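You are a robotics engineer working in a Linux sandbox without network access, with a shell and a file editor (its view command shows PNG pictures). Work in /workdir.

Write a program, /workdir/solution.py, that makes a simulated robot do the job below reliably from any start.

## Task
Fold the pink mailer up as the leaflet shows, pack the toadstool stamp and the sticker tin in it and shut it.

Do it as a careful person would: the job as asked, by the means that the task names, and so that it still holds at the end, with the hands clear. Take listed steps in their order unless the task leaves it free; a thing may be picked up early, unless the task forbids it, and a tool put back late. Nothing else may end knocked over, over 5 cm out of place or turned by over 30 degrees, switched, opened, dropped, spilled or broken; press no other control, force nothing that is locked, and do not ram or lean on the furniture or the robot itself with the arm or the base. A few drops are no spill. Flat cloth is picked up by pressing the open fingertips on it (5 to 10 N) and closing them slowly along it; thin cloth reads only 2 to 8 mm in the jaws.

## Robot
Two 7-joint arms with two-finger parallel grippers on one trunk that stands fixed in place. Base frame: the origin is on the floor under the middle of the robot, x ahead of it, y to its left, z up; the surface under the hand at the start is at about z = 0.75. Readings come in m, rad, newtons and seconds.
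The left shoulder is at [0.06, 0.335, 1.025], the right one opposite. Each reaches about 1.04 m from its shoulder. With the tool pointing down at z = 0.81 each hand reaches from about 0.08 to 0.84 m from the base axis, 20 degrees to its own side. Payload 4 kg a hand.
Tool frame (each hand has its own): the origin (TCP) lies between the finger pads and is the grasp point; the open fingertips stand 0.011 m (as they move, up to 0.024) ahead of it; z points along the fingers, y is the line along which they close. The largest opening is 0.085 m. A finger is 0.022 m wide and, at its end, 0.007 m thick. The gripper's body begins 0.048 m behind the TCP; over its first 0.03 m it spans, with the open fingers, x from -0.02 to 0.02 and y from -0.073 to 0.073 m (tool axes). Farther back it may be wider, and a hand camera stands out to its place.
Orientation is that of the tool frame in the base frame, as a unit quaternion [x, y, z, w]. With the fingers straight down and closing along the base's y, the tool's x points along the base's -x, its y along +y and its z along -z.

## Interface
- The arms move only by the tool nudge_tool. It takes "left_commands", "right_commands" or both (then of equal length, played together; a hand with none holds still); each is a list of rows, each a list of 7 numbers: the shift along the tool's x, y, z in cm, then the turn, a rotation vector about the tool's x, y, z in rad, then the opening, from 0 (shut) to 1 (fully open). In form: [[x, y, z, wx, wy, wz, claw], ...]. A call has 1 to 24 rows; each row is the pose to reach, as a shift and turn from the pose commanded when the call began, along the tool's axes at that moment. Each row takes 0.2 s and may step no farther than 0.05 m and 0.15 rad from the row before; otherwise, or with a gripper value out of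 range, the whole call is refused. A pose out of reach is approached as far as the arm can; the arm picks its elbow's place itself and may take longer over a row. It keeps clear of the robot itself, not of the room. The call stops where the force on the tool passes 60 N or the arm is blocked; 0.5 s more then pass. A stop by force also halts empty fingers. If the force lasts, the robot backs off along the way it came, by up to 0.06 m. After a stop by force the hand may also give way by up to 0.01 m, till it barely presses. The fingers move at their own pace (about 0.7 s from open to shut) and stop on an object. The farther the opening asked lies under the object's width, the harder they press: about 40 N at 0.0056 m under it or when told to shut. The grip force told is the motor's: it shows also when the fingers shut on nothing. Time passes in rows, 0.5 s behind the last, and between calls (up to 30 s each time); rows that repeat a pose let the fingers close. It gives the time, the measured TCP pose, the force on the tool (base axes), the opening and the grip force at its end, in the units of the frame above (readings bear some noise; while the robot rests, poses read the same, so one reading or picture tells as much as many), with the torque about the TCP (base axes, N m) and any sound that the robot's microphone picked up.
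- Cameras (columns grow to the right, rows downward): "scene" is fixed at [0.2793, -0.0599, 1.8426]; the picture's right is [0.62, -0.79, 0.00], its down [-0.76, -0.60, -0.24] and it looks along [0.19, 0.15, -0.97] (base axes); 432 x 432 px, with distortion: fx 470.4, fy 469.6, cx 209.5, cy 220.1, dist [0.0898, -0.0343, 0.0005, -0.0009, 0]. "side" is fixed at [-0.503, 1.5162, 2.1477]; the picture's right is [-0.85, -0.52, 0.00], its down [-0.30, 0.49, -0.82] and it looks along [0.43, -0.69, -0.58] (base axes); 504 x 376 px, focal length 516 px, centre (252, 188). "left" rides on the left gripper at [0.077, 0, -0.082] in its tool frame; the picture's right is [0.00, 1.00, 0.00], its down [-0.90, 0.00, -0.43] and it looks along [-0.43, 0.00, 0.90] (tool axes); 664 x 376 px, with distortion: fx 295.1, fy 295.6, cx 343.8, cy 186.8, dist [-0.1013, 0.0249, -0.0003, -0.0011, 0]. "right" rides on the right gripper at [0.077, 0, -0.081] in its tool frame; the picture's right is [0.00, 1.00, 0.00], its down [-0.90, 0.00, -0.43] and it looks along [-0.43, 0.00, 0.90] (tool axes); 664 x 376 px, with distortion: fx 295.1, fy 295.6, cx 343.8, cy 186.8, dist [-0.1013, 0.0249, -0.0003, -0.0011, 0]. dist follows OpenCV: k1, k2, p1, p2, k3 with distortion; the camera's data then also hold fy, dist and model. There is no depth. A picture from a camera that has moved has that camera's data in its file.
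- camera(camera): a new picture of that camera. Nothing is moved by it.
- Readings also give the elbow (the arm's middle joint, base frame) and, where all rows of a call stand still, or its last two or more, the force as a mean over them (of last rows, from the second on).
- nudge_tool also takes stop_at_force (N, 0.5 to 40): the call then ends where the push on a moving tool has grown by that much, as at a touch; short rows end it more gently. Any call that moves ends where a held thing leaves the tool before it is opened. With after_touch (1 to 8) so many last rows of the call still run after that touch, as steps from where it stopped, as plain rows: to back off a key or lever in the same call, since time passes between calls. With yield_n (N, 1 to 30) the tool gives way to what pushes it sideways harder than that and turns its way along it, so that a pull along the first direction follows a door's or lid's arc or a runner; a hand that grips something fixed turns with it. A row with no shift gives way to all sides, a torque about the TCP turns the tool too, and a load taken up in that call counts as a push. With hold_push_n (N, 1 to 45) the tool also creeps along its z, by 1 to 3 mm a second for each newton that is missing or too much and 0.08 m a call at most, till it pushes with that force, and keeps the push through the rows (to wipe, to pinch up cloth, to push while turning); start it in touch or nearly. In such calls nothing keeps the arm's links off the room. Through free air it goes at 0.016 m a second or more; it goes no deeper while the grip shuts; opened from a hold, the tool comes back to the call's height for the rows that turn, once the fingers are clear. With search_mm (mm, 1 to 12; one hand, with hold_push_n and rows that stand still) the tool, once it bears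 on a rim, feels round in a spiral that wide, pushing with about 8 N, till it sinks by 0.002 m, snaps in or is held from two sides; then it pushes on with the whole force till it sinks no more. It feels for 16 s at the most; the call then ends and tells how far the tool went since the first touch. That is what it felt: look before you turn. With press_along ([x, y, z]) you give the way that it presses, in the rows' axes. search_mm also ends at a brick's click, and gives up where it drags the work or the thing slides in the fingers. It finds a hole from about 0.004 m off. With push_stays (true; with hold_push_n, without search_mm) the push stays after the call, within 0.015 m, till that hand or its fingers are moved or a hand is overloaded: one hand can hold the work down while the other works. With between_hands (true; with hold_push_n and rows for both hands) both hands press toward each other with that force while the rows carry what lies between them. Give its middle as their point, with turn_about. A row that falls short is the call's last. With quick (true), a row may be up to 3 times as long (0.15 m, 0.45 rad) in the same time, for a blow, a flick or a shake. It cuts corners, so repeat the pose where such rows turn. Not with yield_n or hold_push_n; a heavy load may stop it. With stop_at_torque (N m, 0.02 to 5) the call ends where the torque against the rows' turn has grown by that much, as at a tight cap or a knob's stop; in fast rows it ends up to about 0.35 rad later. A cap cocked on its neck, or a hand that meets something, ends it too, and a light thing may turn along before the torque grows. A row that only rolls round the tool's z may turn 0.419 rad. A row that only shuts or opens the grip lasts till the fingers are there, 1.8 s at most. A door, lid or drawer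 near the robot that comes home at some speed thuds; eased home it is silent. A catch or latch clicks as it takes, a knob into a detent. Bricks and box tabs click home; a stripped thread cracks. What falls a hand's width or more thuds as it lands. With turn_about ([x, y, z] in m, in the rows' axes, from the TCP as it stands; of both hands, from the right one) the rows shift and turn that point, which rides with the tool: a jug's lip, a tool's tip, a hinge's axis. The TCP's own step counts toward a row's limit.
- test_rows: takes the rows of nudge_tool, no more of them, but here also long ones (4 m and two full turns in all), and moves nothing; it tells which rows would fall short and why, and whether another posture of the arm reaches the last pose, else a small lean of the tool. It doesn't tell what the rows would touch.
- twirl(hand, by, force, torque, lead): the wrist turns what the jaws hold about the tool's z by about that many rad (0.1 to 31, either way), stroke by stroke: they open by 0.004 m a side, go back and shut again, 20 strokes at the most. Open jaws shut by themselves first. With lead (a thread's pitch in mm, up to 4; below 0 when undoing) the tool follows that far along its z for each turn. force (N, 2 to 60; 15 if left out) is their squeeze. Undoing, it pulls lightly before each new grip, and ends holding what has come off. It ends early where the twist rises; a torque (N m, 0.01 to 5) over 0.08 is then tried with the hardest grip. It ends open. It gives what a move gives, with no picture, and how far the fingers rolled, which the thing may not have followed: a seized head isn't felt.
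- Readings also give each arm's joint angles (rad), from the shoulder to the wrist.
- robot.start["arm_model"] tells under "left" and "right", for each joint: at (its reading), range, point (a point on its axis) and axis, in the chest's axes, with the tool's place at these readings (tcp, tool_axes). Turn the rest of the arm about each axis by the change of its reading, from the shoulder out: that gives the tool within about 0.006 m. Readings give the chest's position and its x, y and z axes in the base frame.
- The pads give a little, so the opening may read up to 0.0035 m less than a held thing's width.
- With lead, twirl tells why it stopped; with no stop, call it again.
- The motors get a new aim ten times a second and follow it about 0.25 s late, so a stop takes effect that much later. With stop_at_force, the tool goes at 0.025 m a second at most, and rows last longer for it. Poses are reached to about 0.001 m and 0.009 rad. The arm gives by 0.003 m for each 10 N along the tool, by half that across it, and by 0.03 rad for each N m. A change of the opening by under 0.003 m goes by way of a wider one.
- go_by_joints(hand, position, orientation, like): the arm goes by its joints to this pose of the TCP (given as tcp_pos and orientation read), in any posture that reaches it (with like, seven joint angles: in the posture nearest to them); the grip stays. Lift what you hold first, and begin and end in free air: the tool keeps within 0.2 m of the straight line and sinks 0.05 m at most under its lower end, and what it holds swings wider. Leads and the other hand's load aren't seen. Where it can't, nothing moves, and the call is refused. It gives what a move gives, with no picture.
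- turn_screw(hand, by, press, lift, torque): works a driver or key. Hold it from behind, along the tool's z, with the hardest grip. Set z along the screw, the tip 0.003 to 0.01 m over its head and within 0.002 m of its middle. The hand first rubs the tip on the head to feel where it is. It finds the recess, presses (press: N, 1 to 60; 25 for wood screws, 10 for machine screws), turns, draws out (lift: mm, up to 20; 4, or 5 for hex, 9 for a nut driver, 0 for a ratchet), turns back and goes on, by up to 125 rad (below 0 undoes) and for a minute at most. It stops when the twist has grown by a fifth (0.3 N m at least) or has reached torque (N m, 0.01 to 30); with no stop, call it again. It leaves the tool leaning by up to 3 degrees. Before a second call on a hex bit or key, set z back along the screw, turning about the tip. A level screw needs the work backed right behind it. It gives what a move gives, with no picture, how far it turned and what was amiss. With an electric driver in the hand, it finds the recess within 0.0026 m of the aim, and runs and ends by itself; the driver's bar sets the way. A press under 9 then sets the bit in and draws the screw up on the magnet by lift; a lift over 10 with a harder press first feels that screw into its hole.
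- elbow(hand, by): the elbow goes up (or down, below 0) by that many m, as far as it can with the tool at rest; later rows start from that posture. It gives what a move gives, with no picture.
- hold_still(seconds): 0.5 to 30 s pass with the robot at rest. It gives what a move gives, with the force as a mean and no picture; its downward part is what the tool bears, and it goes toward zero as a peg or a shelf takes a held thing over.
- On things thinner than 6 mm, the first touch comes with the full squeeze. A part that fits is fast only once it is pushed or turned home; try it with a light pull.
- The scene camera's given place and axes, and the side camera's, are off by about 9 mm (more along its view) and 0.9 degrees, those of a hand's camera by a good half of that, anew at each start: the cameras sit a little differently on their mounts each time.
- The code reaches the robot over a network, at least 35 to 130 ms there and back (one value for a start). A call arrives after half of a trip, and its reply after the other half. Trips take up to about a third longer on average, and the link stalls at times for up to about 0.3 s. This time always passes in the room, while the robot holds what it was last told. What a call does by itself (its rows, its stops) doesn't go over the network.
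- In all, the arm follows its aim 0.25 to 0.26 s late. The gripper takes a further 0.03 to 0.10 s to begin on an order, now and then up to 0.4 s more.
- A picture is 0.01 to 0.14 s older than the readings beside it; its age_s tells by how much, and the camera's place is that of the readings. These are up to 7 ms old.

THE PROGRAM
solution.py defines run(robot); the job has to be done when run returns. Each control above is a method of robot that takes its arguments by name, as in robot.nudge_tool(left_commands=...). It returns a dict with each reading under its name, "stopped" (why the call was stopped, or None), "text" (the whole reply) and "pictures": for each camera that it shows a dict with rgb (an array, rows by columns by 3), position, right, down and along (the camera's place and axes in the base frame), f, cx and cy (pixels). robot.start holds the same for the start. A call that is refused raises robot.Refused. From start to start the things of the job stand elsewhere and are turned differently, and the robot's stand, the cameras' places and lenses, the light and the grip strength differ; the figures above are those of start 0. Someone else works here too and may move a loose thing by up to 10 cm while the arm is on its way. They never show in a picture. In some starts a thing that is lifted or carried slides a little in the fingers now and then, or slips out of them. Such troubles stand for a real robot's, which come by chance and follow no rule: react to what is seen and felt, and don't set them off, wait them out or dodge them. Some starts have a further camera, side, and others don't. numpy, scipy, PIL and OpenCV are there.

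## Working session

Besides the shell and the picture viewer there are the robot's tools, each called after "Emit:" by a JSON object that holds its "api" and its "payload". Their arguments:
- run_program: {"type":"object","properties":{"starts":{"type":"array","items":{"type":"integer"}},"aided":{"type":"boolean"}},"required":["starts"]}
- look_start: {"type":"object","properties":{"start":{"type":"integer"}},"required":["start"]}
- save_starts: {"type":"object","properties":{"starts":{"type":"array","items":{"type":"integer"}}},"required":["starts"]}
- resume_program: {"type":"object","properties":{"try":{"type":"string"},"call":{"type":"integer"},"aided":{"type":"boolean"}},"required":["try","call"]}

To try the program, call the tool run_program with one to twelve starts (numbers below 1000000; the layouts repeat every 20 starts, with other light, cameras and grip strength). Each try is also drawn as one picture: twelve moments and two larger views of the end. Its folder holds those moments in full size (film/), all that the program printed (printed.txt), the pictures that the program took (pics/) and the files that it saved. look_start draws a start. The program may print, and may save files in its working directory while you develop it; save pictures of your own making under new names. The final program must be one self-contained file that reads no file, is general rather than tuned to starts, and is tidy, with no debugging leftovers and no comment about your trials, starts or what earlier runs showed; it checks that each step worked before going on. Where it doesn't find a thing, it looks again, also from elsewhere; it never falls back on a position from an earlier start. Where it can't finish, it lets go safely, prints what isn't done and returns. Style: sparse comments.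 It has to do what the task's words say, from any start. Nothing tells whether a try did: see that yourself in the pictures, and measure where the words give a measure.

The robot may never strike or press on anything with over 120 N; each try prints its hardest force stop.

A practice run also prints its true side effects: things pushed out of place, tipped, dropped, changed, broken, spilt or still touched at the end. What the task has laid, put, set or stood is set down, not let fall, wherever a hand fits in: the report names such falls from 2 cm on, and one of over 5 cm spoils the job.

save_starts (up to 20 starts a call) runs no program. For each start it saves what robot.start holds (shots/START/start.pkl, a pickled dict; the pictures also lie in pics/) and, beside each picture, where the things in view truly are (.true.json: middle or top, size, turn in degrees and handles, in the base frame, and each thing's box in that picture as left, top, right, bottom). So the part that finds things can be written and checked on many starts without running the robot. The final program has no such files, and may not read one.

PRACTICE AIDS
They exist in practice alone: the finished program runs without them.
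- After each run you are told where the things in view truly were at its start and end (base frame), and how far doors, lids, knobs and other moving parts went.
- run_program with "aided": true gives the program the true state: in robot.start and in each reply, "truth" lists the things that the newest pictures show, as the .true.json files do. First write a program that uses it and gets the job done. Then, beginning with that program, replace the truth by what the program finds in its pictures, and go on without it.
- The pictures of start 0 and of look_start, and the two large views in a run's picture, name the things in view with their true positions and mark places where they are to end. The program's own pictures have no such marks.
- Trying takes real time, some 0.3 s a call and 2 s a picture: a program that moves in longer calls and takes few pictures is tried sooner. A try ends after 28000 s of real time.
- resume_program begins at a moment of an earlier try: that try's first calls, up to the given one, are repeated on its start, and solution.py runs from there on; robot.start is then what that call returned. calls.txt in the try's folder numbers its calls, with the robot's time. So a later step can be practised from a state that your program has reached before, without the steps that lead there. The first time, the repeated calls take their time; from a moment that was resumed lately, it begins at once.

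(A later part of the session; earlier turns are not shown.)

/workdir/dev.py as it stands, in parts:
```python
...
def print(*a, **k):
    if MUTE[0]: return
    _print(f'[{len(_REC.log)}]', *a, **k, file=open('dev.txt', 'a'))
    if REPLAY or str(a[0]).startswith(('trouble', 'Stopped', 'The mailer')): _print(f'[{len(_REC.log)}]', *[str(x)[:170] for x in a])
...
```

```bash
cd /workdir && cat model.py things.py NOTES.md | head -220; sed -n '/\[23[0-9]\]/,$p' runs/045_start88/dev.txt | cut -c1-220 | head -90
```

```text
# The mailer's blank in mm: the base's middle is the origin, the lid lies toward +v.
CARD = 3.0
HALF_WIDTH, HALF_DEPTH, WALL = 88.3, 53.5, 59.0
EAR_HINGE, WING_HINGE, LID_HINGE, TUCK_HINGE, TUCK_END = 85.3, 77.5, 112.5, 216.0, 268.8
TOP_HINGE, INNER_HINGE, INNER_END = 147.3, 153.8, 213.0
FRONT, BACK = -1, 1


def blank_panels():
    """name: (parent, outward direction, distance of the crease, outline)"""
    def both(half, flip):
        return half + [tuple(np.multiply(p, flip)) for p in half[::-1]]

    notch = [(10.5 * cs(a)[0], 10.5 * cs(a)[1] - LID_HINGE) for a in (0, 36, 72)]
    corner = [(50.3 + 22 * cs(a)[0], TUCK_END - 22 + 22 * cs(a)[1]) for a in (0, 30, 60, 90)]
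    ear = [(EAR_HINGE, 57), (131, 57), (134.5, 61), (134.5, 95), (110, 108.8), (EAR_HINGE, 110.7)]
    wing = [(WING_HINGE, 115), (85, 116), (93, 119.5), (101, 125.5), (109, 133.5), (117, 143.5),
            (127, 159), (127, 191.5), (WING_HINGE, 209)]
    outer = [(HALF_WIDTH, HALF_DEPTH), (93, 55), (TOP_HINGE, 55)]
    inner = [(INNER_HINGE, 50.5), (211.3, 48), (211.3, 38), (213.8, 37), (213.8, 19.5), (211.3, 18.5)]
    panels = {
        'base': (None, W, 0, both([(HALF_WIDTH, -HALF_DEPTH), (HALF_WIDTH, HALF_DEPTH)], (-1, 1))),
        ('wall', FRONT): ('base', -V, HALF_DEPTH, both([(85.4, -HALF_DEPTH), (85.4, -LID_HINGE)] + notch, (-1, 1))),
        ('wall', BACK): ('base', V, HALF_DEPTH, both([(85.4, HALF_DEPTH), (85.4, LID_HINGE)], (-1, 1))),
        'lid': (('wall', BACK), V, LID_HINGE, both([(WING_HINGE, LID_HINGE), (WING_HINGE, TUCK_HINGE)], (-1, 1))),
        'tuck': ('lid', V, TUCK_HINGE, both([(72.3, TUCK_HINGE)] + corner, (-1, 1))),
    }
    for s in (RIGHT, LEFT):
        for e in (FRONT, BACK):
            panels['ear', s, e] = ('wall', e), s * U, EAR_HINGE, np.multiply(ear, (s, e))
        panels['wing', s] = 'lid', s * U, WING_HINGE, np.multiply(wing, (s, 1))
        panels['outer', s] = 'base', s * U, HALF_WIDTH, np.multiply(both(outer, (1, -1)), (s, 1))
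        panels['top', s] = (('outer', s), s * U, TOP_HINGE,
                            np.multiply(both([(TOP_HINGE, 55), (INNER_HINGE, 50.5)], (1, -1)), (s, 1)))
        panels['inner', s] = ('top', s), s * U, INNER_HINGE, np.multiply(both(inner, (1, -1)), (s, 1))
    return {name: (*p[:3], np.c_[p[3], np.full(len(p[3]), CARD / 2)]) for name, p in panels.items()}


PANELS = blank_panels()


def placements(angles):
    """Rotation and shift of each panel for the given crease angles."""
    placed = {'base': (np.eye(3), np.zeros(3))}
    for name, (parent, outward, distance, _) in PANELS.items():
        if parent:
            R, t = placed[parent]
            if angles.get(name):
                turn = rot(np.cross(outward, W), angles[name])
                crease = outward * distance + W * CARD / 2
                R, t = R @ turn, t + R @ (crease - turn @ crease)
            placed[name] = R, t
    return placed


class Thing:
    def __init__(self, name, length, width, height):
        self.name, self.length, self.width, self.height = name, length, width, height
        self.round = length == width
        self.place = None


STAMP = Thing('toadstool stamp', 52, 40, 18)
TIN = Thing('sticker tin', 52, 52, 17)
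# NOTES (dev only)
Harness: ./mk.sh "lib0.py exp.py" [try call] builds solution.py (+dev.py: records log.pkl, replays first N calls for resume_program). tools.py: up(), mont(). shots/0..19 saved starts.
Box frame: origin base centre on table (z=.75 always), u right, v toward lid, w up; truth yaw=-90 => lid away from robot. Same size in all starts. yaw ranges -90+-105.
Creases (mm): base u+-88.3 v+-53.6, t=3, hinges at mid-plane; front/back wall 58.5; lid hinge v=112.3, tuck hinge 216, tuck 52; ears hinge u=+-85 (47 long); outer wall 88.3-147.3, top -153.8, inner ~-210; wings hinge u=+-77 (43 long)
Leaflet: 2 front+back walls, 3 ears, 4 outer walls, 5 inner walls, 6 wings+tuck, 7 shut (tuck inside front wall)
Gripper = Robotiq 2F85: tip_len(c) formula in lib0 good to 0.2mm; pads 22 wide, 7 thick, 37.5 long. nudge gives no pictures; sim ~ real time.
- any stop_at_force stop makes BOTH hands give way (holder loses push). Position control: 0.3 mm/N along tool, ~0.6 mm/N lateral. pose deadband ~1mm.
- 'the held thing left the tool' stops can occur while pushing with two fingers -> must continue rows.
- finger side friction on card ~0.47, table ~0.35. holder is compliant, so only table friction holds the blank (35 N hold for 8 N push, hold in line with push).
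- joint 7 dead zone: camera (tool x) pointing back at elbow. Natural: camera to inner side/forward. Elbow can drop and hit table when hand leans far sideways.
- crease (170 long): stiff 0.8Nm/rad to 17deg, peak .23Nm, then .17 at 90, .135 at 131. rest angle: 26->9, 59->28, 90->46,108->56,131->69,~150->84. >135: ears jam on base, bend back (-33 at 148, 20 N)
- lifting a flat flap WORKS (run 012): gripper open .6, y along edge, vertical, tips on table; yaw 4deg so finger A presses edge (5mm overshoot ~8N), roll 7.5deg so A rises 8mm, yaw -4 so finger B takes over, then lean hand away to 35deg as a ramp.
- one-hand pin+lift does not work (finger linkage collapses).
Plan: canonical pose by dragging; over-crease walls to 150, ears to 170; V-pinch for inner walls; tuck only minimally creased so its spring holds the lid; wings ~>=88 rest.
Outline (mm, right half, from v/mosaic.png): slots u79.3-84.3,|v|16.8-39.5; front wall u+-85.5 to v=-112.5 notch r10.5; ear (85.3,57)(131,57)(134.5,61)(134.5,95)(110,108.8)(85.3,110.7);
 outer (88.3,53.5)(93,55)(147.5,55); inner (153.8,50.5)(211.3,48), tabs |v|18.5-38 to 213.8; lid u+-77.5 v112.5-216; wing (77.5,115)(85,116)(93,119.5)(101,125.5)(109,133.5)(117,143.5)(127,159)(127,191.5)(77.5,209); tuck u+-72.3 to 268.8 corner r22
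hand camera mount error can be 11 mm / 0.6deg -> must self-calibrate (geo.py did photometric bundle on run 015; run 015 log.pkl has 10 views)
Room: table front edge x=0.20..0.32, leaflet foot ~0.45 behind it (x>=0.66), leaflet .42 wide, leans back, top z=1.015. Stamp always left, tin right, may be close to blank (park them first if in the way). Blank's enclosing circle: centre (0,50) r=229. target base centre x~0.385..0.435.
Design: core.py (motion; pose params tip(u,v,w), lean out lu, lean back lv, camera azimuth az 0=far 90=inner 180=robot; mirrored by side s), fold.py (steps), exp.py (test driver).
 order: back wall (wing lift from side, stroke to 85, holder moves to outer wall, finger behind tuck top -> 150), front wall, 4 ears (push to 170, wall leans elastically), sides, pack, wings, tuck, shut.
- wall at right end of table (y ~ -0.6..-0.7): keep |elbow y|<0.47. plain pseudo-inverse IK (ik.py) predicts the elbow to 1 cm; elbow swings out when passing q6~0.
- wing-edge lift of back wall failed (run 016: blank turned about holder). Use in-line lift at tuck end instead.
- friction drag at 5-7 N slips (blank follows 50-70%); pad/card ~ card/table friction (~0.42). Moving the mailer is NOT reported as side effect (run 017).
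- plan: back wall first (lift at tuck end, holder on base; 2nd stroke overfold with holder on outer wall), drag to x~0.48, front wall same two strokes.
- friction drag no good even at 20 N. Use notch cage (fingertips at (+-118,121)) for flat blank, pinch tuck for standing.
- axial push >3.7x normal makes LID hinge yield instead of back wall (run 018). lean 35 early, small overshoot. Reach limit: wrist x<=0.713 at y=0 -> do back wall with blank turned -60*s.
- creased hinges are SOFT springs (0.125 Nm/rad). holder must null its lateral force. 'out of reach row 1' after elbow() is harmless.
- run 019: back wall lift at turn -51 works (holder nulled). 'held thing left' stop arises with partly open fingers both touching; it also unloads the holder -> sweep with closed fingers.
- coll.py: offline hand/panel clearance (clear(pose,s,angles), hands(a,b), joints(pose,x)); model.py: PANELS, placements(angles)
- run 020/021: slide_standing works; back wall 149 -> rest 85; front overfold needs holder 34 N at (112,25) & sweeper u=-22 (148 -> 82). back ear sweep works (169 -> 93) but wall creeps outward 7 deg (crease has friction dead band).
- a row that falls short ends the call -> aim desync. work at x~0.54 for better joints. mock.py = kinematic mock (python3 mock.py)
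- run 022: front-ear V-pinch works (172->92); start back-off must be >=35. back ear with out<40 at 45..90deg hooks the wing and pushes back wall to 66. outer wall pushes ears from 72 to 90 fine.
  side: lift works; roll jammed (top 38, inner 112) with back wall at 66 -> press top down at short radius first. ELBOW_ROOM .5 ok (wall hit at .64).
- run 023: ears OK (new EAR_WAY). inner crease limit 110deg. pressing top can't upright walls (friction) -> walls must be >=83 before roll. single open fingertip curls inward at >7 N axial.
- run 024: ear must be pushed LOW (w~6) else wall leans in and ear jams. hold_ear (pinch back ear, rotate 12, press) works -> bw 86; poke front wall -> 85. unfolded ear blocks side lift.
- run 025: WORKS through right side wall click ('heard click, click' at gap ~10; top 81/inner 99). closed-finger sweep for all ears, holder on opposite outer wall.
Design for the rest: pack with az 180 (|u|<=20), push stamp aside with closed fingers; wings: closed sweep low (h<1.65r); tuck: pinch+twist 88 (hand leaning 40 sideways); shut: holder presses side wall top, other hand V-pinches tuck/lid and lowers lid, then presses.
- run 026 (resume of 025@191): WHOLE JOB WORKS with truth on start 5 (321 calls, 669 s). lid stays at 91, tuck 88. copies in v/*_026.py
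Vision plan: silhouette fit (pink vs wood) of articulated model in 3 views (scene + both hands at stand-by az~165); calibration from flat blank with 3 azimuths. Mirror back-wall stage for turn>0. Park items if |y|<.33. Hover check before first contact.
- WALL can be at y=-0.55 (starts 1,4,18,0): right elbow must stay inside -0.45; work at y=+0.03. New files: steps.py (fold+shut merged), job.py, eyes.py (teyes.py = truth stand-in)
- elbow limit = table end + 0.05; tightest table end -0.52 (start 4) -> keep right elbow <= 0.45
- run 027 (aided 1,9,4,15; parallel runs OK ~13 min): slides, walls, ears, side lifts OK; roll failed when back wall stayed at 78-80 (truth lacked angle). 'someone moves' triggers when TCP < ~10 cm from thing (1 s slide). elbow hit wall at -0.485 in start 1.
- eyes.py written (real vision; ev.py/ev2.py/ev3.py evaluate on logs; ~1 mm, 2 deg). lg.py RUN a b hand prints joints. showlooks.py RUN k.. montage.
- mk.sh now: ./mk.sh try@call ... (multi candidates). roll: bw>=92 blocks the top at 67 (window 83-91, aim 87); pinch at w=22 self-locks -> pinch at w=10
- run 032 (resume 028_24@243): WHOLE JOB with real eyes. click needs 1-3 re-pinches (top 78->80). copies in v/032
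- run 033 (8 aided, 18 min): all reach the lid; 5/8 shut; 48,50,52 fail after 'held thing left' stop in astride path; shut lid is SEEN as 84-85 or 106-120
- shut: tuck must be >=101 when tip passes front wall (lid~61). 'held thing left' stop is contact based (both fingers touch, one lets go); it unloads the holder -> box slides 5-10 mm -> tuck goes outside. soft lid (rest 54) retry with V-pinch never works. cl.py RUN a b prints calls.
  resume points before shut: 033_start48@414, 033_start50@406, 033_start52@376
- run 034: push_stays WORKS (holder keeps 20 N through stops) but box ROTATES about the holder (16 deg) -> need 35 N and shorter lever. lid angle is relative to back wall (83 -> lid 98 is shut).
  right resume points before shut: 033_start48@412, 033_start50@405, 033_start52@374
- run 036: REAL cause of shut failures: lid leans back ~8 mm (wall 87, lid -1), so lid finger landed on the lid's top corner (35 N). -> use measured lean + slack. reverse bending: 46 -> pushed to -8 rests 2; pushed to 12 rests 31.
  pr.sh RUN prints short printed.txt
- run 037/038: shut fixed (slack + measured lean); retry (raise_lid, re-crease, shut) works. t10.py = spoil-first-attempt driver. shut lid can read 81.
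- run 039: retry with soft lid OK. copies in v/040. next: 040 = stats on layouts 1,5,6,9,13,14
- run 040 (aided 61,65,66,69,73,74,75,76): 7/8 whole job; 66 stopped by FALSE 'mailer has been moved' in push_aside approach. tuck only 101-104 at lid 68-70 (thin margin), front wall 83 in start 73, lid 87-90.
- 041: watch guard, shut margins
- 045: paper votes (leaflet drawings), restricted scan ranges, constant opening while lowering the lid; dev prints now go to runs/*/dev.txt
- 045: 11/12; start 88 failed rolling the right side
[230] yaw l [226.2  -0.9   3.5] F [4.4 0.3 0.4] 518,70 1 t0 bw=75 fw=79 lbe=86 lfe=91 liw=1 low=2 lwt=2 rbe=86 rfe=91 row=42 rwt=1
[231] ramp l [214.1  -0.7  10.2] F [ 0.2 -0.1 -0.6] 518,70 1 t0 bw=75 fw=79 lbe=86 lfe=91 liw=4 low=7 lwt=5 rbe=86 rfe=91 row=42 rwt=1
[232] up l [ 97.2  -0.4 102.6] F [0.5 0.4 0.1] 518,70 1 t0 bw=75 fw=79 lbe=88 lfe=91 liw=6 low=86 lwt=6 rbe=86 rfe=91 row=42 rwt=1
[239] SEEN 517,70 1 wall-=79 wall+=75 ear+-=93 ear++=86 outer+=44 ear--=92 ear-+=89 outer-=43 1.000
[239] > click the right inner wall home
[244] ear 2.7 l [86.4 26.5 31.3] F [0.3 0.3 0.8] 519,71 1 t0 bw=75 fw=79 lbe=89 lfe=90 liw=1 low=41 lwt=1 rbe=86 rfe=91 tf=1
[246] pressed l [85.9 21.1 24.9] F [ 0.7 -1.9  6.9] 520,70 2 t0 bw=87 fw=79 lbe=88 lfe=90 liw=1 low=41 lwt=1 rbe=86 rfe=91 tf=1
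[247] pressed l [86.  20.4 23.5] F [ 0.7 -3.   7.8] 520,70 2 t0 bw=89 fw=79 lbe=88 lfe=90 liw=1 low=41 lwt=1 rbe=86 rfe=91 tf=1
[249] poke r [ 40.6 -60.4  42.4] F [ 0.3 -0.4  0.4] 525,67 5 t0 bw=90 fw=87 lbe=86 lfe=90 liw=1 low=41 lwt=1 rbe=86 rfe=91 row=42
[252] 92 r [125.6  -3.8 102.9] F [ 0.1 -0.4  0.1] 525,68 5 t0 bw=90 lbe=86 lfe=90 liw=1 low=41 lwt=1 rfe=91 riw=5 row=90 rwt=6
[253] 96 r [82.3 -3.3 54.1] F [0.3 0.6 1.6] 525,68 5 t0 lbe=86 lfe=90 liw=1 low=41 lwt=1 rbe=90 rfe=91 riw=11 row=90 rwt=82
[254] 144 r [87.9 -3.  18.6] F [-1.3  0.6  0.9] 525,68 5 t0 fw=87 lbe=86 lfe=90 liw=1 low=40 lwt=1 rbe=90 rfe=90 riw=41 row=90 rwt=99
[255] shut 33.8 r [79.5 -2.6 21.5] F [-1.3 -0.4  1.4] 526,67 5 t0 fw=87 lbe=86 lfe=90 liw=1 low=38 lwt=1 rbe=90 rfe=90 riw=51 row=90 rwt=99
[256] shut 28.4 r [80.7 -1.9 13.1] F [-1.1 -1.8  5.9] 526,67 5 t0 fw=87 lbe=86 lfe=90 liw=1 low=37 lwt=1 rbe=90 rfe=90 riw=60 row=90 rwt=99
[257] shut 25.3 r [82.4 -1.9 13.6] F [-1.6  0.5  5.4] 526,67 5 t0 fw=87 lbe=86 lfe=90 liw=1 low=37 lwt=1 rbe=89 rfe=89 riw=71 row=89 rwt=92
[258] shut 21.2 r [84.1 -2.2 13.9] F [-1.1 -0.3  5.6] 526,67 5 t0 fw=87 lbe=86 lfe=90 liw=1 low=37 lwt=1 rbe=89 rfe=89 riw=86 row=89 rwt=82
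[259] shut 20.8 r [84.1 -2.2 13.8] F [ 0.5 -2.4  7.5] 526,67 5 t0 fw=87 lbe=86 lfe=90 liw=1 low=37 lwt=1 rbe=89 rfe=89 riw=88 row=89 rwt=80
[260] open r [82.3 -2.7 10.4] F [-0.4 -0.5  0.7] 526,67 5 t0 fw=87 lbe=86 lfe=90 liw=1 low=37 lwt=1 rbe=89 rfe=89 riw=80 row=89 rwt=86
[261] shut 19.5 r [84.  -2.5 11. ] F [ 0.9 -1.6  0.8] 526,68 4 t0 fw=87 lbe=86 lfe=90 liw=1 low=37 lwt=1 rbe=89 rfe=89 riw=93 row=89 rwt=77
[262] shut 13.4 r [85.6 -2.7 10.7] F [ 1.6 -2.   1.7] 526,69 4 t0 fw=87 lbe=87 lfe=90 liw=1 low=37 lwt=1 rbe=90 rfe=90 riw=107 row=90 rwt=70
[263] shut 10.5 r [86.2 -3.3 10.6] F [ 2.9 -3.1  3.1] 526,70 4 t0 fw=87 lbe=87 lfe=90 liw=1 low=37 lwt=1 rbe=90 rfe=90 riw=111 row=90 rwt=69
[265] light 10.7 r [87.  -3.  19.1] F [ 2.4 -2.1  0.4] 526,69 4 t0 fw=87 lbe=87 lfe=90 liw=1 low=37 lwt=1 rbe=90 rfe=90 riw=111 row=90 rwt=69
[266] stroke 10.7 r [86.6 -1.6 12.9] F [ 3.1 -1.1  7.5] 526,69 4 t0 fw=87 lbe=87 lfe=90 liw=1 low=37 lwt=1 rbe=90 rfe=90 riw=110 row=90 rwt=70
[267] open r [83.5 -2.9 10.2] F [-0.1  0.2  0. ] 526,69 4 t0 fw=87 lbe=87 lfe=90 liw=1 low=37 lwt=1 rbe=90 rfe=90 riw=106 row=90 rwt=70
[268] shut 16.8 r [84.4 -2.8 10.1] F [-0.2 -0.3  0.1] 525,69 4 t0 fw=87 lbe=87 lfe=90 liw=1 low=37 lwt=1 rbe=90 rfe=90 riw=106 row=90 rwt=70
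[269] shut 12.3 r [85.7 -3.3  9.9] F [ 0.4 -0.6  0.4] 525,70 4 t0 fw=87 lbe=87 lfe=90 liw=1 low=37 lwt=1 rbe=90 rfe=90 riw=109 row=90 rwt=70
[270] shut 10.0 r [86.  -3.7  9.8] F [ 2.3 -2.7  0.8] 525,70 4 t0 fw=87 lbe=87 lfe=90 liw=1 low=37 lwt=1 rbe=90 rfe=90 riw=111 row=90 rwt=69
[272] light 10.5 r [87.  -3.3 19.7] F [ 2.5 -1.6  0.2] 525,69 4 t0 fw=86 lbe=87 lfe=90 liw=1 low=37 lwt=1 rbe=90 rfe=90 riw=111 row=90 rwt=70
[273] stroke 10.5 r [86.3 -1.3 14.3] F [ 2.8 -1.6  8. ] 525,70 4 t0 fw=86 lbe=87 lfe=90 liw=1 low=37 lwt=1 rbe=90 rfe=90 riw=110 row=90 rwt=70
[274] open r [83.  -3.4 10.3] F [-0.7 -0.3 -0.2] 525,69 4 t0 fw=86 lbe=87 lfe=90 liw=1 low=37 lwt=1 rbe=89 rfe=90 riw=98 row=89 rwt=71
[275]   STOP stopped in row 4 (right hand): the held thing left the tool; the commanded pose is now the measured one
[276] shut 18.0 r [84.1 -3.1 10.3] F [-0.8  0.3  1. ] 524,69 4 t0 fw=86 lbe=87 lfe=90 liw=1 low=37 lwt=1 rbe=90 rfe=90 riw=100 row=89 rwt=72
[277] shut 10.4 r [86.5 -2.5  9.4] F [ 1.1 -0.9  1. ] 525,70 4 t0 fw=86 lbe=87 lfe=90 liw=1 low=37 lwt=1 rbe=90 rfe=90 riw=111 row=90 rwt=69
[278]   STOP stopped in row 1 (right hand): the held thing left the tool; the commanded pose is now the measured one
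[279] shut 10.2 r [85.1 -4.2  9.5] F [ 1.  -3.5  0.3] 524,71 3 t0 fw=86 lbe=88 lfe=90 liw=1 low=37 lwt=1 rbe=90 rfe=90 riw=111 row=90 rwt=69
[281] light 10.5 r [86.8 -3.  19.6] F [ 3. -2.  0.] 524,69 3 t1 fw=86 lbe=87 lfe=90 liw=1 low=37 lwt=1 rbe=90 rfe=90 riw=110 row=90 rwt=70
[282] stroke 10.5 r [86.2 -0.5 14. ] F [ 4.9 -2.2  7.5] 524,69 4 t0 fw=86 lbe=87 lfe=90 liw=1 low=37 lwt=1 rbe=90 rfe=90 riw=110 row=90 rwt=70
[283] open r [82.2 -1.3 10.7] F [-0.1  0.1  0.3] 522,68 3 t0 fw=86 lbe=88 lfe=90 liw=1 low=37 lwt=1 rbe=89 rfe=90 riw=97 row=89 rwt=69
[284] up r [ 83.4  -1.5 122.3] F [0.  0.1 0.6] 520,68 2 t0 bw=92 lbe=89 lfe=90 liw=1 low=37 lwt=1 riw=68 rwt=62 tf=1
[290] SEEN 520,68 2 wall-=86 wall+=86 ear+-=93 ear++=86 outer+=50 top+=50 inner+=103 ear--=92 ear-+=89 outer-=38 1.000
[290] > click the right inner wall home
[295] ear 3.1 l [81.6 33.4 48.3] F [ 0.7  2.8 26. ] 520,65 1 t1 bw=84 fw=86 lbe=90 lfe=90 liw=1 low=37 lwt=1 rbe=86 riw=63 tf=1
[297] pressed l [81.7 33.1 48.3] F [-2.1  5.  16.4] 520,65 1 t0 bw=84 fw=86 lbe=90 lfe=90 liw=1 low=37 lwt=1 rbe=86 riw=63 tf=1
[298] pressed l [81.4 33.8 48.7] F [-0.5  1.4 17.1] 520,65 1 t1 bw=83 fw=86 lbe=90 lfe=90 liw=1 low=37 lwt=1 l=1 rbe=86 riw=63 tf=1
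[300] poke r [ 39.8 -63.1  42.4] F [ 2.8 -6.7  3.4] 521,65 2 t1 bw=83 fw=93 lbe=89 lfe=90 liw=1 low=37 lwt=1 l=1 rfe=88 riw=63 row=51
[303] 92 r [126.   -3.4 101.7] F [-0.  -0.  -0.1] 521,64 2 t0 bw=82 lbe=89 lfe=90 liw=1 low=37 lwt=1 rfe=88 riw=63 row=51 rwt=54
[304] 96 r [86.1 -1.4 59.8] F [ 5.3 -2.1 10.5] 522,64 3 t0 lbe=88 lfe=90 liw=1 low=37 lwt=1 rbe=81 rfe=88 riw=40 row=46 rwt=76
[305] 144 r [88.1 -1.8 19.1] F [ 1.1 -0.4  1.2] 522,69 2 t0 bw=82 lbe=90 lfe=90 liw=1 low=37 lwt=1 rbe=96 rfe=97 riw=26 rwt=138
[306] shut 33.5 r [79.  -2.2 22.5] F [ 0.1 -0.2  0.9] 522,69 2 t0 fw=85 lbe=90 lfe=90 liw=1 low=37 lwt=1 rbe=104 rfe=104 riw=32 row=9 rwt=132
[307] shut 26.5 r [81.6 -1.8 11.2] F [0.2 0.8 1.4] 522,69 2 t0 fw=85 lbe=90 lfe=90 liw=1 low=37 lwt=1 rbe=105 rfe=105 riw=41 row=5 rwt=136
[308] shut 17.5 r [83.5 -2.3 11.2] F [-1.4  0.5  1.1] 521,68 2 t0 fw=84 lbe=90 lfe=90 liw=1 low=37 lwt=1 rbe=101 rfe=101 riw=51 row=3 rwt=127
[309] shut 9.9 r [83.8 -2.6 10.6] F [-2.6  0.5  0.8] 521,67 2 t0 fw=84 lbe=90 lfe=90 liw=1 low=37 lwt=1 rbe=97 rfe=97 riw=61 rwt=118
[310] shut 3.5 r [86.1 -2.9 10.9] F [ 0.1 -0.5  2.5] 520,66 2 t0 fw=83 lbe=89 lfe=90 liw=1 low=37 lwt=1 rbe=91 rfe=92 riw=77 rwt=102
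[312] light 8.2 r [85.7 -1.8 20.9] F [-0.1 -0.7  0.8] 521,66 2 t0 fw=83 lbe=89 lfe=90 liw=1 low=37 lwt=1 rbe=95 rfe=95 riw=56 row=3 rwt=112
[313] stroke 8.4 r [84.1 -1.9 11.2] F [-0.3 -1.1  4. ] 521,66 2 t0 fw=84 lbe=89 lfe=90 liw=1 low=37 lwt=1 rbe=97 rfe=97 riw=61 rwt=117
[314] open r [83.1 -2.1 11. ] F [0.3 0.  0.7] 521,66 2 t0 fw=84 lbe=89 lfe=90 liw=1 low=37 lwt=1 rbe=100 rfe=100 riw=61 row=6 rwt=118
[315] shut 17.6 r [84.6 -0.9 10.8] F [ 0.  -0.2  0.6] 521,65 3 t0 fw=84 lbe=89 lfe=90 liw=1 low=37 lwt=1 rbe=101 rfe=101 riw=60 row=8 rwt=119
[316] shut 9.4 r [85.4 -1.4 11. ] F [-1.2  0.3  0.4] 521,65 3 t0 fw=82 lbe=89 lfe=90 liw=1 low=37 lwt=1 rbe=98 rfe=98 riw=62 row=2 rwt=117
[317] shut 3.8 r [86.2 -1.4 11. ] F [1.7 0.3 1.9] 521,65 3 t0 fw=82 lbe=89 lfe=90 liw=1 low=37 lwt=1 rbe=94 rfe=94 riw=72 rwt=108
[319] light 8.0 r [84.7 -1.7 20.2] F [0.  0.3 0.7] 522,64 3 t0 fw=81 lbe=88 lfe=90 liw=1 low=37 lwt=1 rbe=98 rfe=98 riw=56 row=6 rwt=113
[320] stroke 8.0 r [84.7 -1.6 10.6] F [-0.3 -0.2  2.2] 522,64 3 t0 fw=85 lbe=88 lfe=90 liw=1 low=37 lwt=1 rbe=98 rfe=98 riw=61 row=2 rwt=118
[321] open r [82.9 -1.9 11. ] F [0.4 0.1 0.5] 522,64 3 t0 fw=85 lbe=88 lfe=90 liw=1 low=37 lwt=1 rbe=100 rfe=100 riw=60 row=7 rwt=118
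[322] shut 17.2 r [84.  -2.  11.4] F [-0.   0.2  0.4] 522,64 3 t0 fw=85 lbe=88 lfe=90 liw=1 low=37 lwt=1 rbe=101 rfe=101 riw=60 row=8 rwt=119
[323] shut 10.4 r [84.5 -2.3 10.4] F [-1.   0.3  0.7] 522,64 3 t0 fw=84 lbe=88 lfe=90 liw=1 low=37 lwt=1 rbe=100 rfe=100 riw=60 row=6 rwt=119
[324] shut 4.1 r [86.7 -2.2 10.4] F [2.3 0.7 1.8] 522,64 3 t0 fw=85 lbe=88 lfe=90 liw=1 low=37 lwt=1 rbe=94 rfe=94 riw=72 rwt=108
[326] light 8.3 r [84.8 -1.6 21. ] F [0.1 0.  0.4] 522,64 3 t0 fw=84 lbe=88 lfe=90 liw=1 low=37 lwt=1 rbe=98 rfe=98 riw=56 row=7 rwt=112
[327] stroke 8.6 r [84.4 -1.  10. ] F [-0.2  0.3  2.3] 522,64 3 t0 fw=86 lbe=88 lfe=90 liw=1 low=37 lwt=1 rbe=99 rfe=99 riw=60 row=4 rwt=118
[328] open r [83.6 -1.8 10.3] F [-0.1 -0.1  0.3] 522,64 3 t0 fw=86 lbe=88 lfe=90 liw=1 low=37 lwt=1 rbe=101 rfe=101 riw=60 row=8 rwt=120
[329] shut 17.3 r [84.7 -1.4 10.5] F [ 0.2 -0.3  0.4] 522,64 3 t0 fw=86 lbe=88 lfe=90 liw=1 low=37 lwt=1 rbe=101 rfe=102 riw=60 row=9 rwt=120
[330] shut 10.5 r [85.  -1.7 10.9] F [-1.1  0.6  0.1] 522,64 3 t0 fw=85 lbe=88 lfe=90 liw=1 low=37 lwt=1 rbe=100 rfe=100 riw=60 row=6 rwt=119
[331] shut 4.0 r [86.3 -2.3 11. ] F [ 2.3 -1.   0.3] 521,64 3 t0 fw=85 lbe=88 lfe=90 liw=1 low=37 lwt=1 rbe=94 rfe=94 riw=72 rwt=109
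[333] light 8.0 r [85.  -1.9 21.4] F [-0.7 -0.1  0.8] 521,64 3 t0 fw=84 lbe=88 lfe=90 liw=1 low=37 lwt=1 rbe=98 rfe=98 riw=56 row=7 rwt=112
[334] stroke 8.3 r [84.6 -2.3 11. ] F [-0.3  0.8  1.5] 521,64 3 t0 fw=87 lbe=88 lfe=90 liw=1 low=37 lwt=1 rbe=98 rfe=99 riw=61 row=3 rwt=118
[335] open r [82.6 -2.3 11.2] F [ 0.1 -0.1  0.2] 521,64 3 t0 fw=86 lbe=88 lfe=90 liw=1 low=37 lwt=1 rbe=100 rfe=101 riw=60 row=7 rwt=118
[336] up r [ 82.9  -1.3 121.2] F [-0.7  0.1 -1. ] 521,64 3 t0 bw=81 lbe=88 lfe=90 liw=1 low=37 lwt=1 l=2 rbe=86 rfe=91 riw=26
[342] SEEN 521,64 3 wall-=85 wall+=82 ear+-=93 ear++=86 outer+=15 top+=69 inner+=99 ear--=92 ear-+=89 outer-=38 1.000
[342] > click the right inner wall home
[347] ear 2.8 l [85.2 24.5 32. ] F [ 0.  -0.  -0.3] 521,64 3 t0 bw=81 fw=85 lbe=90 lfe=90 liw=1 low=37 lwt=1 l=1 rbe=86 rfe=91
[349] pressed l [84.9 23.  29.7] F [ 0.8 -2.9  7. ] 523,63 4 t0 bw=86 fw=85 lbe=89 lfe=90 liw=1 low=37 lwt=1 l=1 rbe=86 rfe=91
[350] pressed l [84.7 22.4 28.6] F [ 0.9 -1.5  7.6] 523,63 4 t0 bw=87 fw=85 lbe=89 lfe=90 liw=1 low=37 lwt=1 rbe=86 rfe=91
[352] poke r [ 39.4 -58.5  42.8] F [ 0.  -0.5  0.3] 526,62 5 t0 bw=88 fw=93 lbe=88 lfe=90 liw=1 low=37 lwt=1 l=-2 rbe=86 rfe=91 riw=26
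[355]   STOP stopped in row 3 (right hand): the held thing left the tool; the commanded pose is now the measured one
[356]   STOP stopped in row 4 (right hand): the held thing left the tool; the commanded pose is now the measured one
[357] 92 r [126.   -3.2 101. ] F [-0.2 -0.2 -0. ] 526,63 5 t0 bw=88 lbe=88 lfe=90 liw=1 llw=-1 low=37 lwt=1 rbe=86 rfe=91 riw=26 rwt=76
[358] 96 r [82.2 -2.7 53.7] F [ 0.3 -0.1  0.2] 526,63 4 t0 lbe=88 lfe=90 liw=1 llw=-1 low=37 lwt=1 rbe=86 rfe=91 riw=35 row=16 rwt=92
[359] 144 r [88.7 -3.6 18.5] F [-0.6  0.6  2.3] 526,63 4 t0 bw=89 lbe=88 lfe=90 liw=1 llw=-1 low=37 lwt=1 rbe=95 rfe=95 riw=55 rwt=116
[360] shut 33.5 r [80.8 -2.9 21. ] F [ 0.6 -0.1  0.4] 526,63 4 t0 fw=85 lbe=88 lfe=90 liw=1 llw=-1 low=37 lwt=1 rbe=99 rfe=99 riw=51 row=6 rwt=116
[361] shut 25.6 r [83.  -3.3  9.9] F [0.  0.7 1.3] 526,63 4 t0 fw=85 lbe=88 lfe=90 liw=1 llw=-1 low=37 lwt=1 rbe=102 rfe=101 riw=55 row=5 rwt=125
[362] shut 16.6 r [84.6 -3.   9.3] F [-0.9  0.1  0.2] 527,63 4 t0 fw=85 lbe=88 lfe=90 liw=1 llw=-1 low=37 lwt=1 rbe=101 rfe=101 riw=59 row=5 rwt=122
[363] shut 9.9 r [85.3 -2.9  9.5] F [-2.   0.8  0.2] 527,63 4 t0 fw=84 lbe=88 lfe=90 liw=1 llw=-1 low=37 lwt=1 rbe=96 rfe=96 riw=68 rwt=113
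```

View /workdir/start0/pics/000_scene.png

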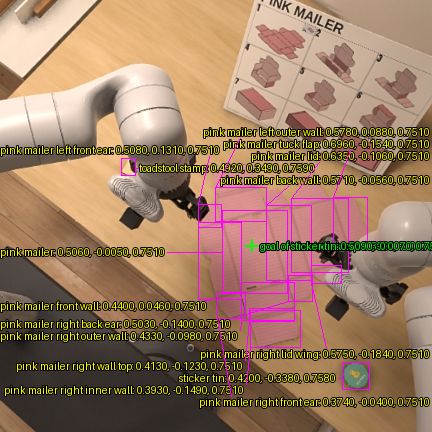

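```bash
cd /workdir && for r in runs/045_start* runs/041_start* runs/040_start*; do f=$r/dev.txt; [ -f $f ] || f=$r/printed.txt; echo "== $r"; awk '/> click the (right|left) inner/{p=1} /> pack|> move/{p=0} p' $f | grep -E "click|ear |pressed|poke|shut|light|stroke|144|wall " | python3 -c "
import sys,re
out=[]
for l in sys.stdin:
    m=re.match(r'\[(\d+)\] (\S+) ?([\d.]*) ([rl]) \[(.*?)\] F \[(.*?)\] (\d+),(-?\d+) (-?\d+)(.*)',l)
    if not m:
        if '> click' in l: out.append('\n  '+l.split()[4][0].upper()+':')
        elif 'click' in l: out.append('*CLICK*')
        continue
    t=m[2]; h=m[4]; d=dict(re.findall(r'(\w+)=(-?\d+)',m[10]))
    if t in('ear','poke','wall'): out.append(f'{t}({m[7]},{m[8]},{m[9]} bw{d.get(\"bw\",\"\")})')
    elif t=='pressed': pass
    elif t=='144': out.append(f'144({m[7]},{m[8]},{m[9]})')
    else:
        if t=='shut' and float(m[3])>12: continue
        out.append(f'{t[:2]}{m[3]}:{d.get(h+\"iw\",\"\")}/{d.get(h+\"wt\",\"\")}')
print(' '.join(out))
"; done 2>&1 | cut -c1-330
```

```text
== runs/045_start78

  R: ear(518,73,1 bw76) poke(523,71,3 bw87) 144(521,72,2) sh9.6:107/73 li10.0:101/80 *CLICK* st10.0:100/80 
  L: wall(523,73,2 bw88) 144(523,73,2) sh9.4:110/70 li9.7:101/80 *CLICK* st9.7:100/80
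== runs/045_start80

  R: ear(519,70,2 bw75) poke(525,68,5 bw87) 144(524,68,5) *CLICK* sh10.4:100/80 sh10.1:100/80 
  L: wall(527,69,6 bw88) 144(526,69,6) *CLICK* sh10.3:99/81 sh9.2:99/81
== runs/045_start81

  R: ear(520,74,1 bw71) poke(525,71,4 bw87) 144(525,71,4) *CLICK* sh11.1:100/80 sh10.1:100/81 
  L: wall(525,70,4 bw90) 144(525,71,4) sh12.0:107/70 sh9.7:109/71 li9.4:101/80 *CLICK* st9.4:101/80
== runs/045_start83

  R: ear(520,70,2 bw76) poke(524,68,5 bw87) 144(523,69,4) sh10.2:108/72 li9.8:102/79 *CLICK* st9.8:101/80 
  L: wall(525,71,4 bw88) 144(525,71,4) sh12.0:107/70 sh9.0:109/71 li9.1:102/78 st9.7:101/80 *CLICK*
== runs/045_start85

  R: ear(522,71,1 bw76) poke(524,70,3 bw87) 144(524,70,3) sh10.1:108/72 li10.1:101/79 *CLICK* st10.1:101/80 
  L: wall(527,71,3 bw88) 144(527,71,3) *CLICK* sh9.2:100/80 sh9.2:100/80
== runs/045_start87

  R: ear(520,71,1 bw75) poke(526,69,3 bw89) 144(528,68,3) sh10.5:110/70 li10.5:101/79 *CLICK* st10.5:100/80 
  L: wall(529,72,2 bw91) 144(529,71,2) sh9.5:110/71 li9.5:101/79 *CLICK* st9.5:99/82
== runs/045_start88

  R: ear(519,71,1 bw75) poke(525,67,5 bw90) 144(525,68,5) sh10.5:111/69 li10.7:111/69 st10.7:110/70 sh10.0:111/69 li10.5:111/70 st10.5:110/70 sh10.4:111/69 sh10.2:111/69 li10.5:110/70 st10.5:110/70 
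  R: ear(520,65,1 bw84) poke(521,65,2 bw83) 144(522,69,2) sh9.9:61/118 sh3.5:77/102 li8.2:56/112 st8.4:61/117 sh9.4:62/117 sh3.8:72/108 li8.0:56/113 st8.0:61/118 sh10.4:60/119 sh4.1:72/108 li8.3:56/112 st8.6:60/118 sh10.5:60/119 sh4.0:72/109 li8.0:56/112 st8.3:61/118 
  R: ear(521,64,3 bw81) poke(526,62,5 bw88) 144(526,63,4) sh9.9:68/113 sh3.1:83/99 li7.9:62/108 st8.2:69/110 sh9.8:72/109 sh3.2:84/98 li8.3:64/106 st8.8:70/110 sh9.7:72/109 sh3.0:84/98 li8.5:64/106 st8.8:70/110 sh10.1:72/109 sh3.1:83/99 li8.1:62/107 st8.1:71/109 *CLICK*
== runs/045_start91

  R: ear(522,71,2 bw75) poke(525,68,4 bw88) 144(524,68,3) *CLICK* sh10.6:98/82 sh9.7:98/82 
  L: wall(526,72,3 bw88) 144(526,73,3) *CLICK* sh9.6:97/83 sh9.2:97/83
== runs/045_start93

  R: ear(519,69,2 bw75) poke(524,65,5 bw87) 144(524,65,5) *CLICK* sh10.7:99/81 sh9.5:99/81 
  L: wall(527,65,7 bw88) 144(527,65,7) sh9.5:103/77 sh9.3:103/77 *CLICK* li9.6:100/80 st9.6:100/80
== runs/045_start96

  R: ear(523,68,3 bw75) poke(527,66,5 bw87) 144(528,66,5) sh10.4:110/70 li10.4:102/78 *CLICK* st10.4:100/80 
  L: wall(528,68,5 bw88) 144(527,68,5) sh10.0:102/77 sh9.2:102/78 *CLICK* li9.7:100/80 st9.7:100/80
== runs/045_start97

  R: ear(519,70,2 bw76) poke(524,67,4 bw87) 144(524,67,4) sh10.2:110/71 li10.1:101/79 *CLICK* st10.1:100/80 
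  L: wall(526,70,4 bw88) 144(525,69,4) sh9.3:110/71 li9.4:101/79 *CLICK* st9.4:100/80
== runs/045_start98

  R: ear(526,68,3 bw74) poke(529,69,4 bw87) 144(528,70,4) *CLICK* sh10.5:100/81 sh9.9:100/81 
  L: wall(528,70,4 bw88) 144(528,70,4) sh9.5:108/72 li9.3:101/79 *CLICK* st9.3:100/80
== runs/041_start62

  R: ear(516,70,2 bw75) poke(522,68,5 bw87) 144(521,69,4) sh9.9:110/70 li10.3:101/79 *CLICK* st10.3:100/80 
  L: wall(522,70,4 bw88) 144(522,70,4) *CLICK* sh10.0:100/80 sh9.1:100/81
== runs/041_start64

  R: ear(522,71,3 bw75) poke(527,67,6 bw87) 144(527,68,5) sh10.3:108/72 *CLICK* li10.3:100/80 st10.3:100/81 
  L: wall(528,68,6 bw89) 144(527,68,6) sh12.0:107/70 sh9.3:110/70 li9.1:102/79 *CLICK* st9.8:100/80
== runs/041_start66

  R: ear(516,72,2 bw74) poke(521,70,5 bw87) 144(521,70,4) sh12.0:109/70 sh10.0:108/72 li10.0:102/79 *CLICK* st10.0:100/80 
  L: wall(524,73,4 bw88) 144(524,74,4) sh11.7:108/70 sh9.2:109/71 li9.3:102/79 *CLICK* st9.3:101/80
== runs/041_start70

  R: ear(525,67,4 bw74) poke(529,67,6 bw89) 144(528,68,5) *CLICK* sh9.9:100/81 
  L: wall(529,68,6 bw90) 144(529,68,6) sh9.6:110/70 li9.2:101/79 *CLICK* st9.2:100/80
== runs/041_start72

  R: ear(520,71,2 bw75) poke(524,69,5 bw87) 144(524,69,4) sh10.0:110/70 li9.7:101/80 *CLICK* st9.7:101/80 
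  L: wall(525,72,4 bw88) 144(524,72,4) sh9.1:109/71 *CLICK* li9.9:100/80 st9.9:100/80
== runs/041_start77

  R: ear(520,71,1 bw75) poke(525,69,3 bw89) 144(524,70,2) sh11.9:108/70 sh10.0:109/71 li10.1:101/79 *CLICK* st10.1:100/81 
  L: wall(525,71,2 bw91) 144(525,71,2) sh9.1:109/71 li9.5:101/80 *CLICK* st9.3:99/81
== runs/041_start78

  R: ear(518,72,1 bw75) poke(522,70,3 bw88) 144(521,71,3) sh9.9:107/73 li10.0:101/79 *CLICK* st10.0:101/80 
  L: wall(522,69,3 bw88) 144(522,70,2) sh9.1:108/72 li9.8:101/80 *CLICK* st9.8:100/80
== runs/041_start79

  R: ear(524,70,4 bw74) poke(528,68,6 bw87) 144(528,68,6) sh10.2:108/72 sh10.3:108/72 li9.8:102/79 st9.8:101/80 *CLICK* 
  L: wall(528,69,5 bw88) 144(527,69,5) *CLICK* sh9.8:99/81 sh9.2:99/81
== runs/040_start61

  R: ear(520,72,2 bw74) poke(525,69,4 bw87) 144(525,70,4) *CLICK* sh10.8:100/81 sh9.9:100/81 
  L: wall(527,72,3 bw88) 144(527,72,4) sh9.1:108/72 li9.4:101/79 *CLICK* st9.4:101/80
== runs/040_start65

  R: ear(521,73,2 bw73) poke(526,70,5 bw87) 144(526,70,4) *CLICK* sh10.6:98/82 sh10.1:98/82 
  L: wall(527,71,4 bw88) 144(527,72,4) sh11.5:108/70 sh9.5:110/70 li9.6:101/79 *CLICK* st9.6:100/80
== runs/040_start66

  R: ear(521,73,2 bw74) poke(527,71,5 bw87) 144(526,71,4) sh10.6:106/74 sh10.0:106/75 li10.1:101/79 *CLICK* st10.1:101/80 
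  L: wall(529,73,4 bw88) 144(529,73,4) *CLICK* sh9.9:100/80 sh9.0:100/80
== runs/040_start69

  R: ear(520,70,2 bw74) poke(525,69,5 bw87) 144(524,70,4) sh10.1:111/70 li10.0:102/79 st10.0:101/79 *CLICK* sh9.8:100/80 sh9.7:100/80 
  L: wall(524,70,4 bw88) 144(523,70,4) *CLICK* sh9.5:99/81 sh9.4:99/82
== runs/040_start73

  R: ear(521,71,1 bw75) poke(525,69,3 bw88) 144(524,69,3) sh10.1:110/70 li10.4:101/79 *CLICK* st9.9:100/81 
  L: wall(525,69,3 bw88) 144(526,69,3) sh11.6:108/70 sh9.3:109/71 li9.2:102/79 *CLICK* st9.7:100/80
== runs/040_start74

  R: ear(516,72,1 bw75) poke(520,69,4 bw88) 144(520,69,3) sh9.7:109/71 *CLICK* li9.8:100/80 st9.8:100/80 
  L: wall(521,71,3 bw90) 144(521,71,3) sh9.2:109/71 *CLICK* li10.0:100/80 st10.0:100/80
== runs/040_start75

  R: ear(521,69,3 bw75) poke(525,68,4 bw87) 144(525,68,3) sh9.6:108/73 li10.0:101/79 *CLICK* st9.4:101/80 
  L: wall(526,70,3 bw88) 144(526,70,4) sh10.2:110/69 sh9.2:106/75 li9.5:101/79 *CLICK* st9.5:101/80
== runs/040_start76

  R: ear(523,73,2 bw75) poke(527,72,4 bw87) 144(527,72,3) sh9.9:110/71 li10.1:102/79 *CLICK* st10.1:100/80 
  L: wall(529,72,4 bw88) 144(529,72,4) sh9.1:110/71 li9.2:102/78 st9.2:101/79 sh10.4:99/80 *CLICK* sh9.2:100/81
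```

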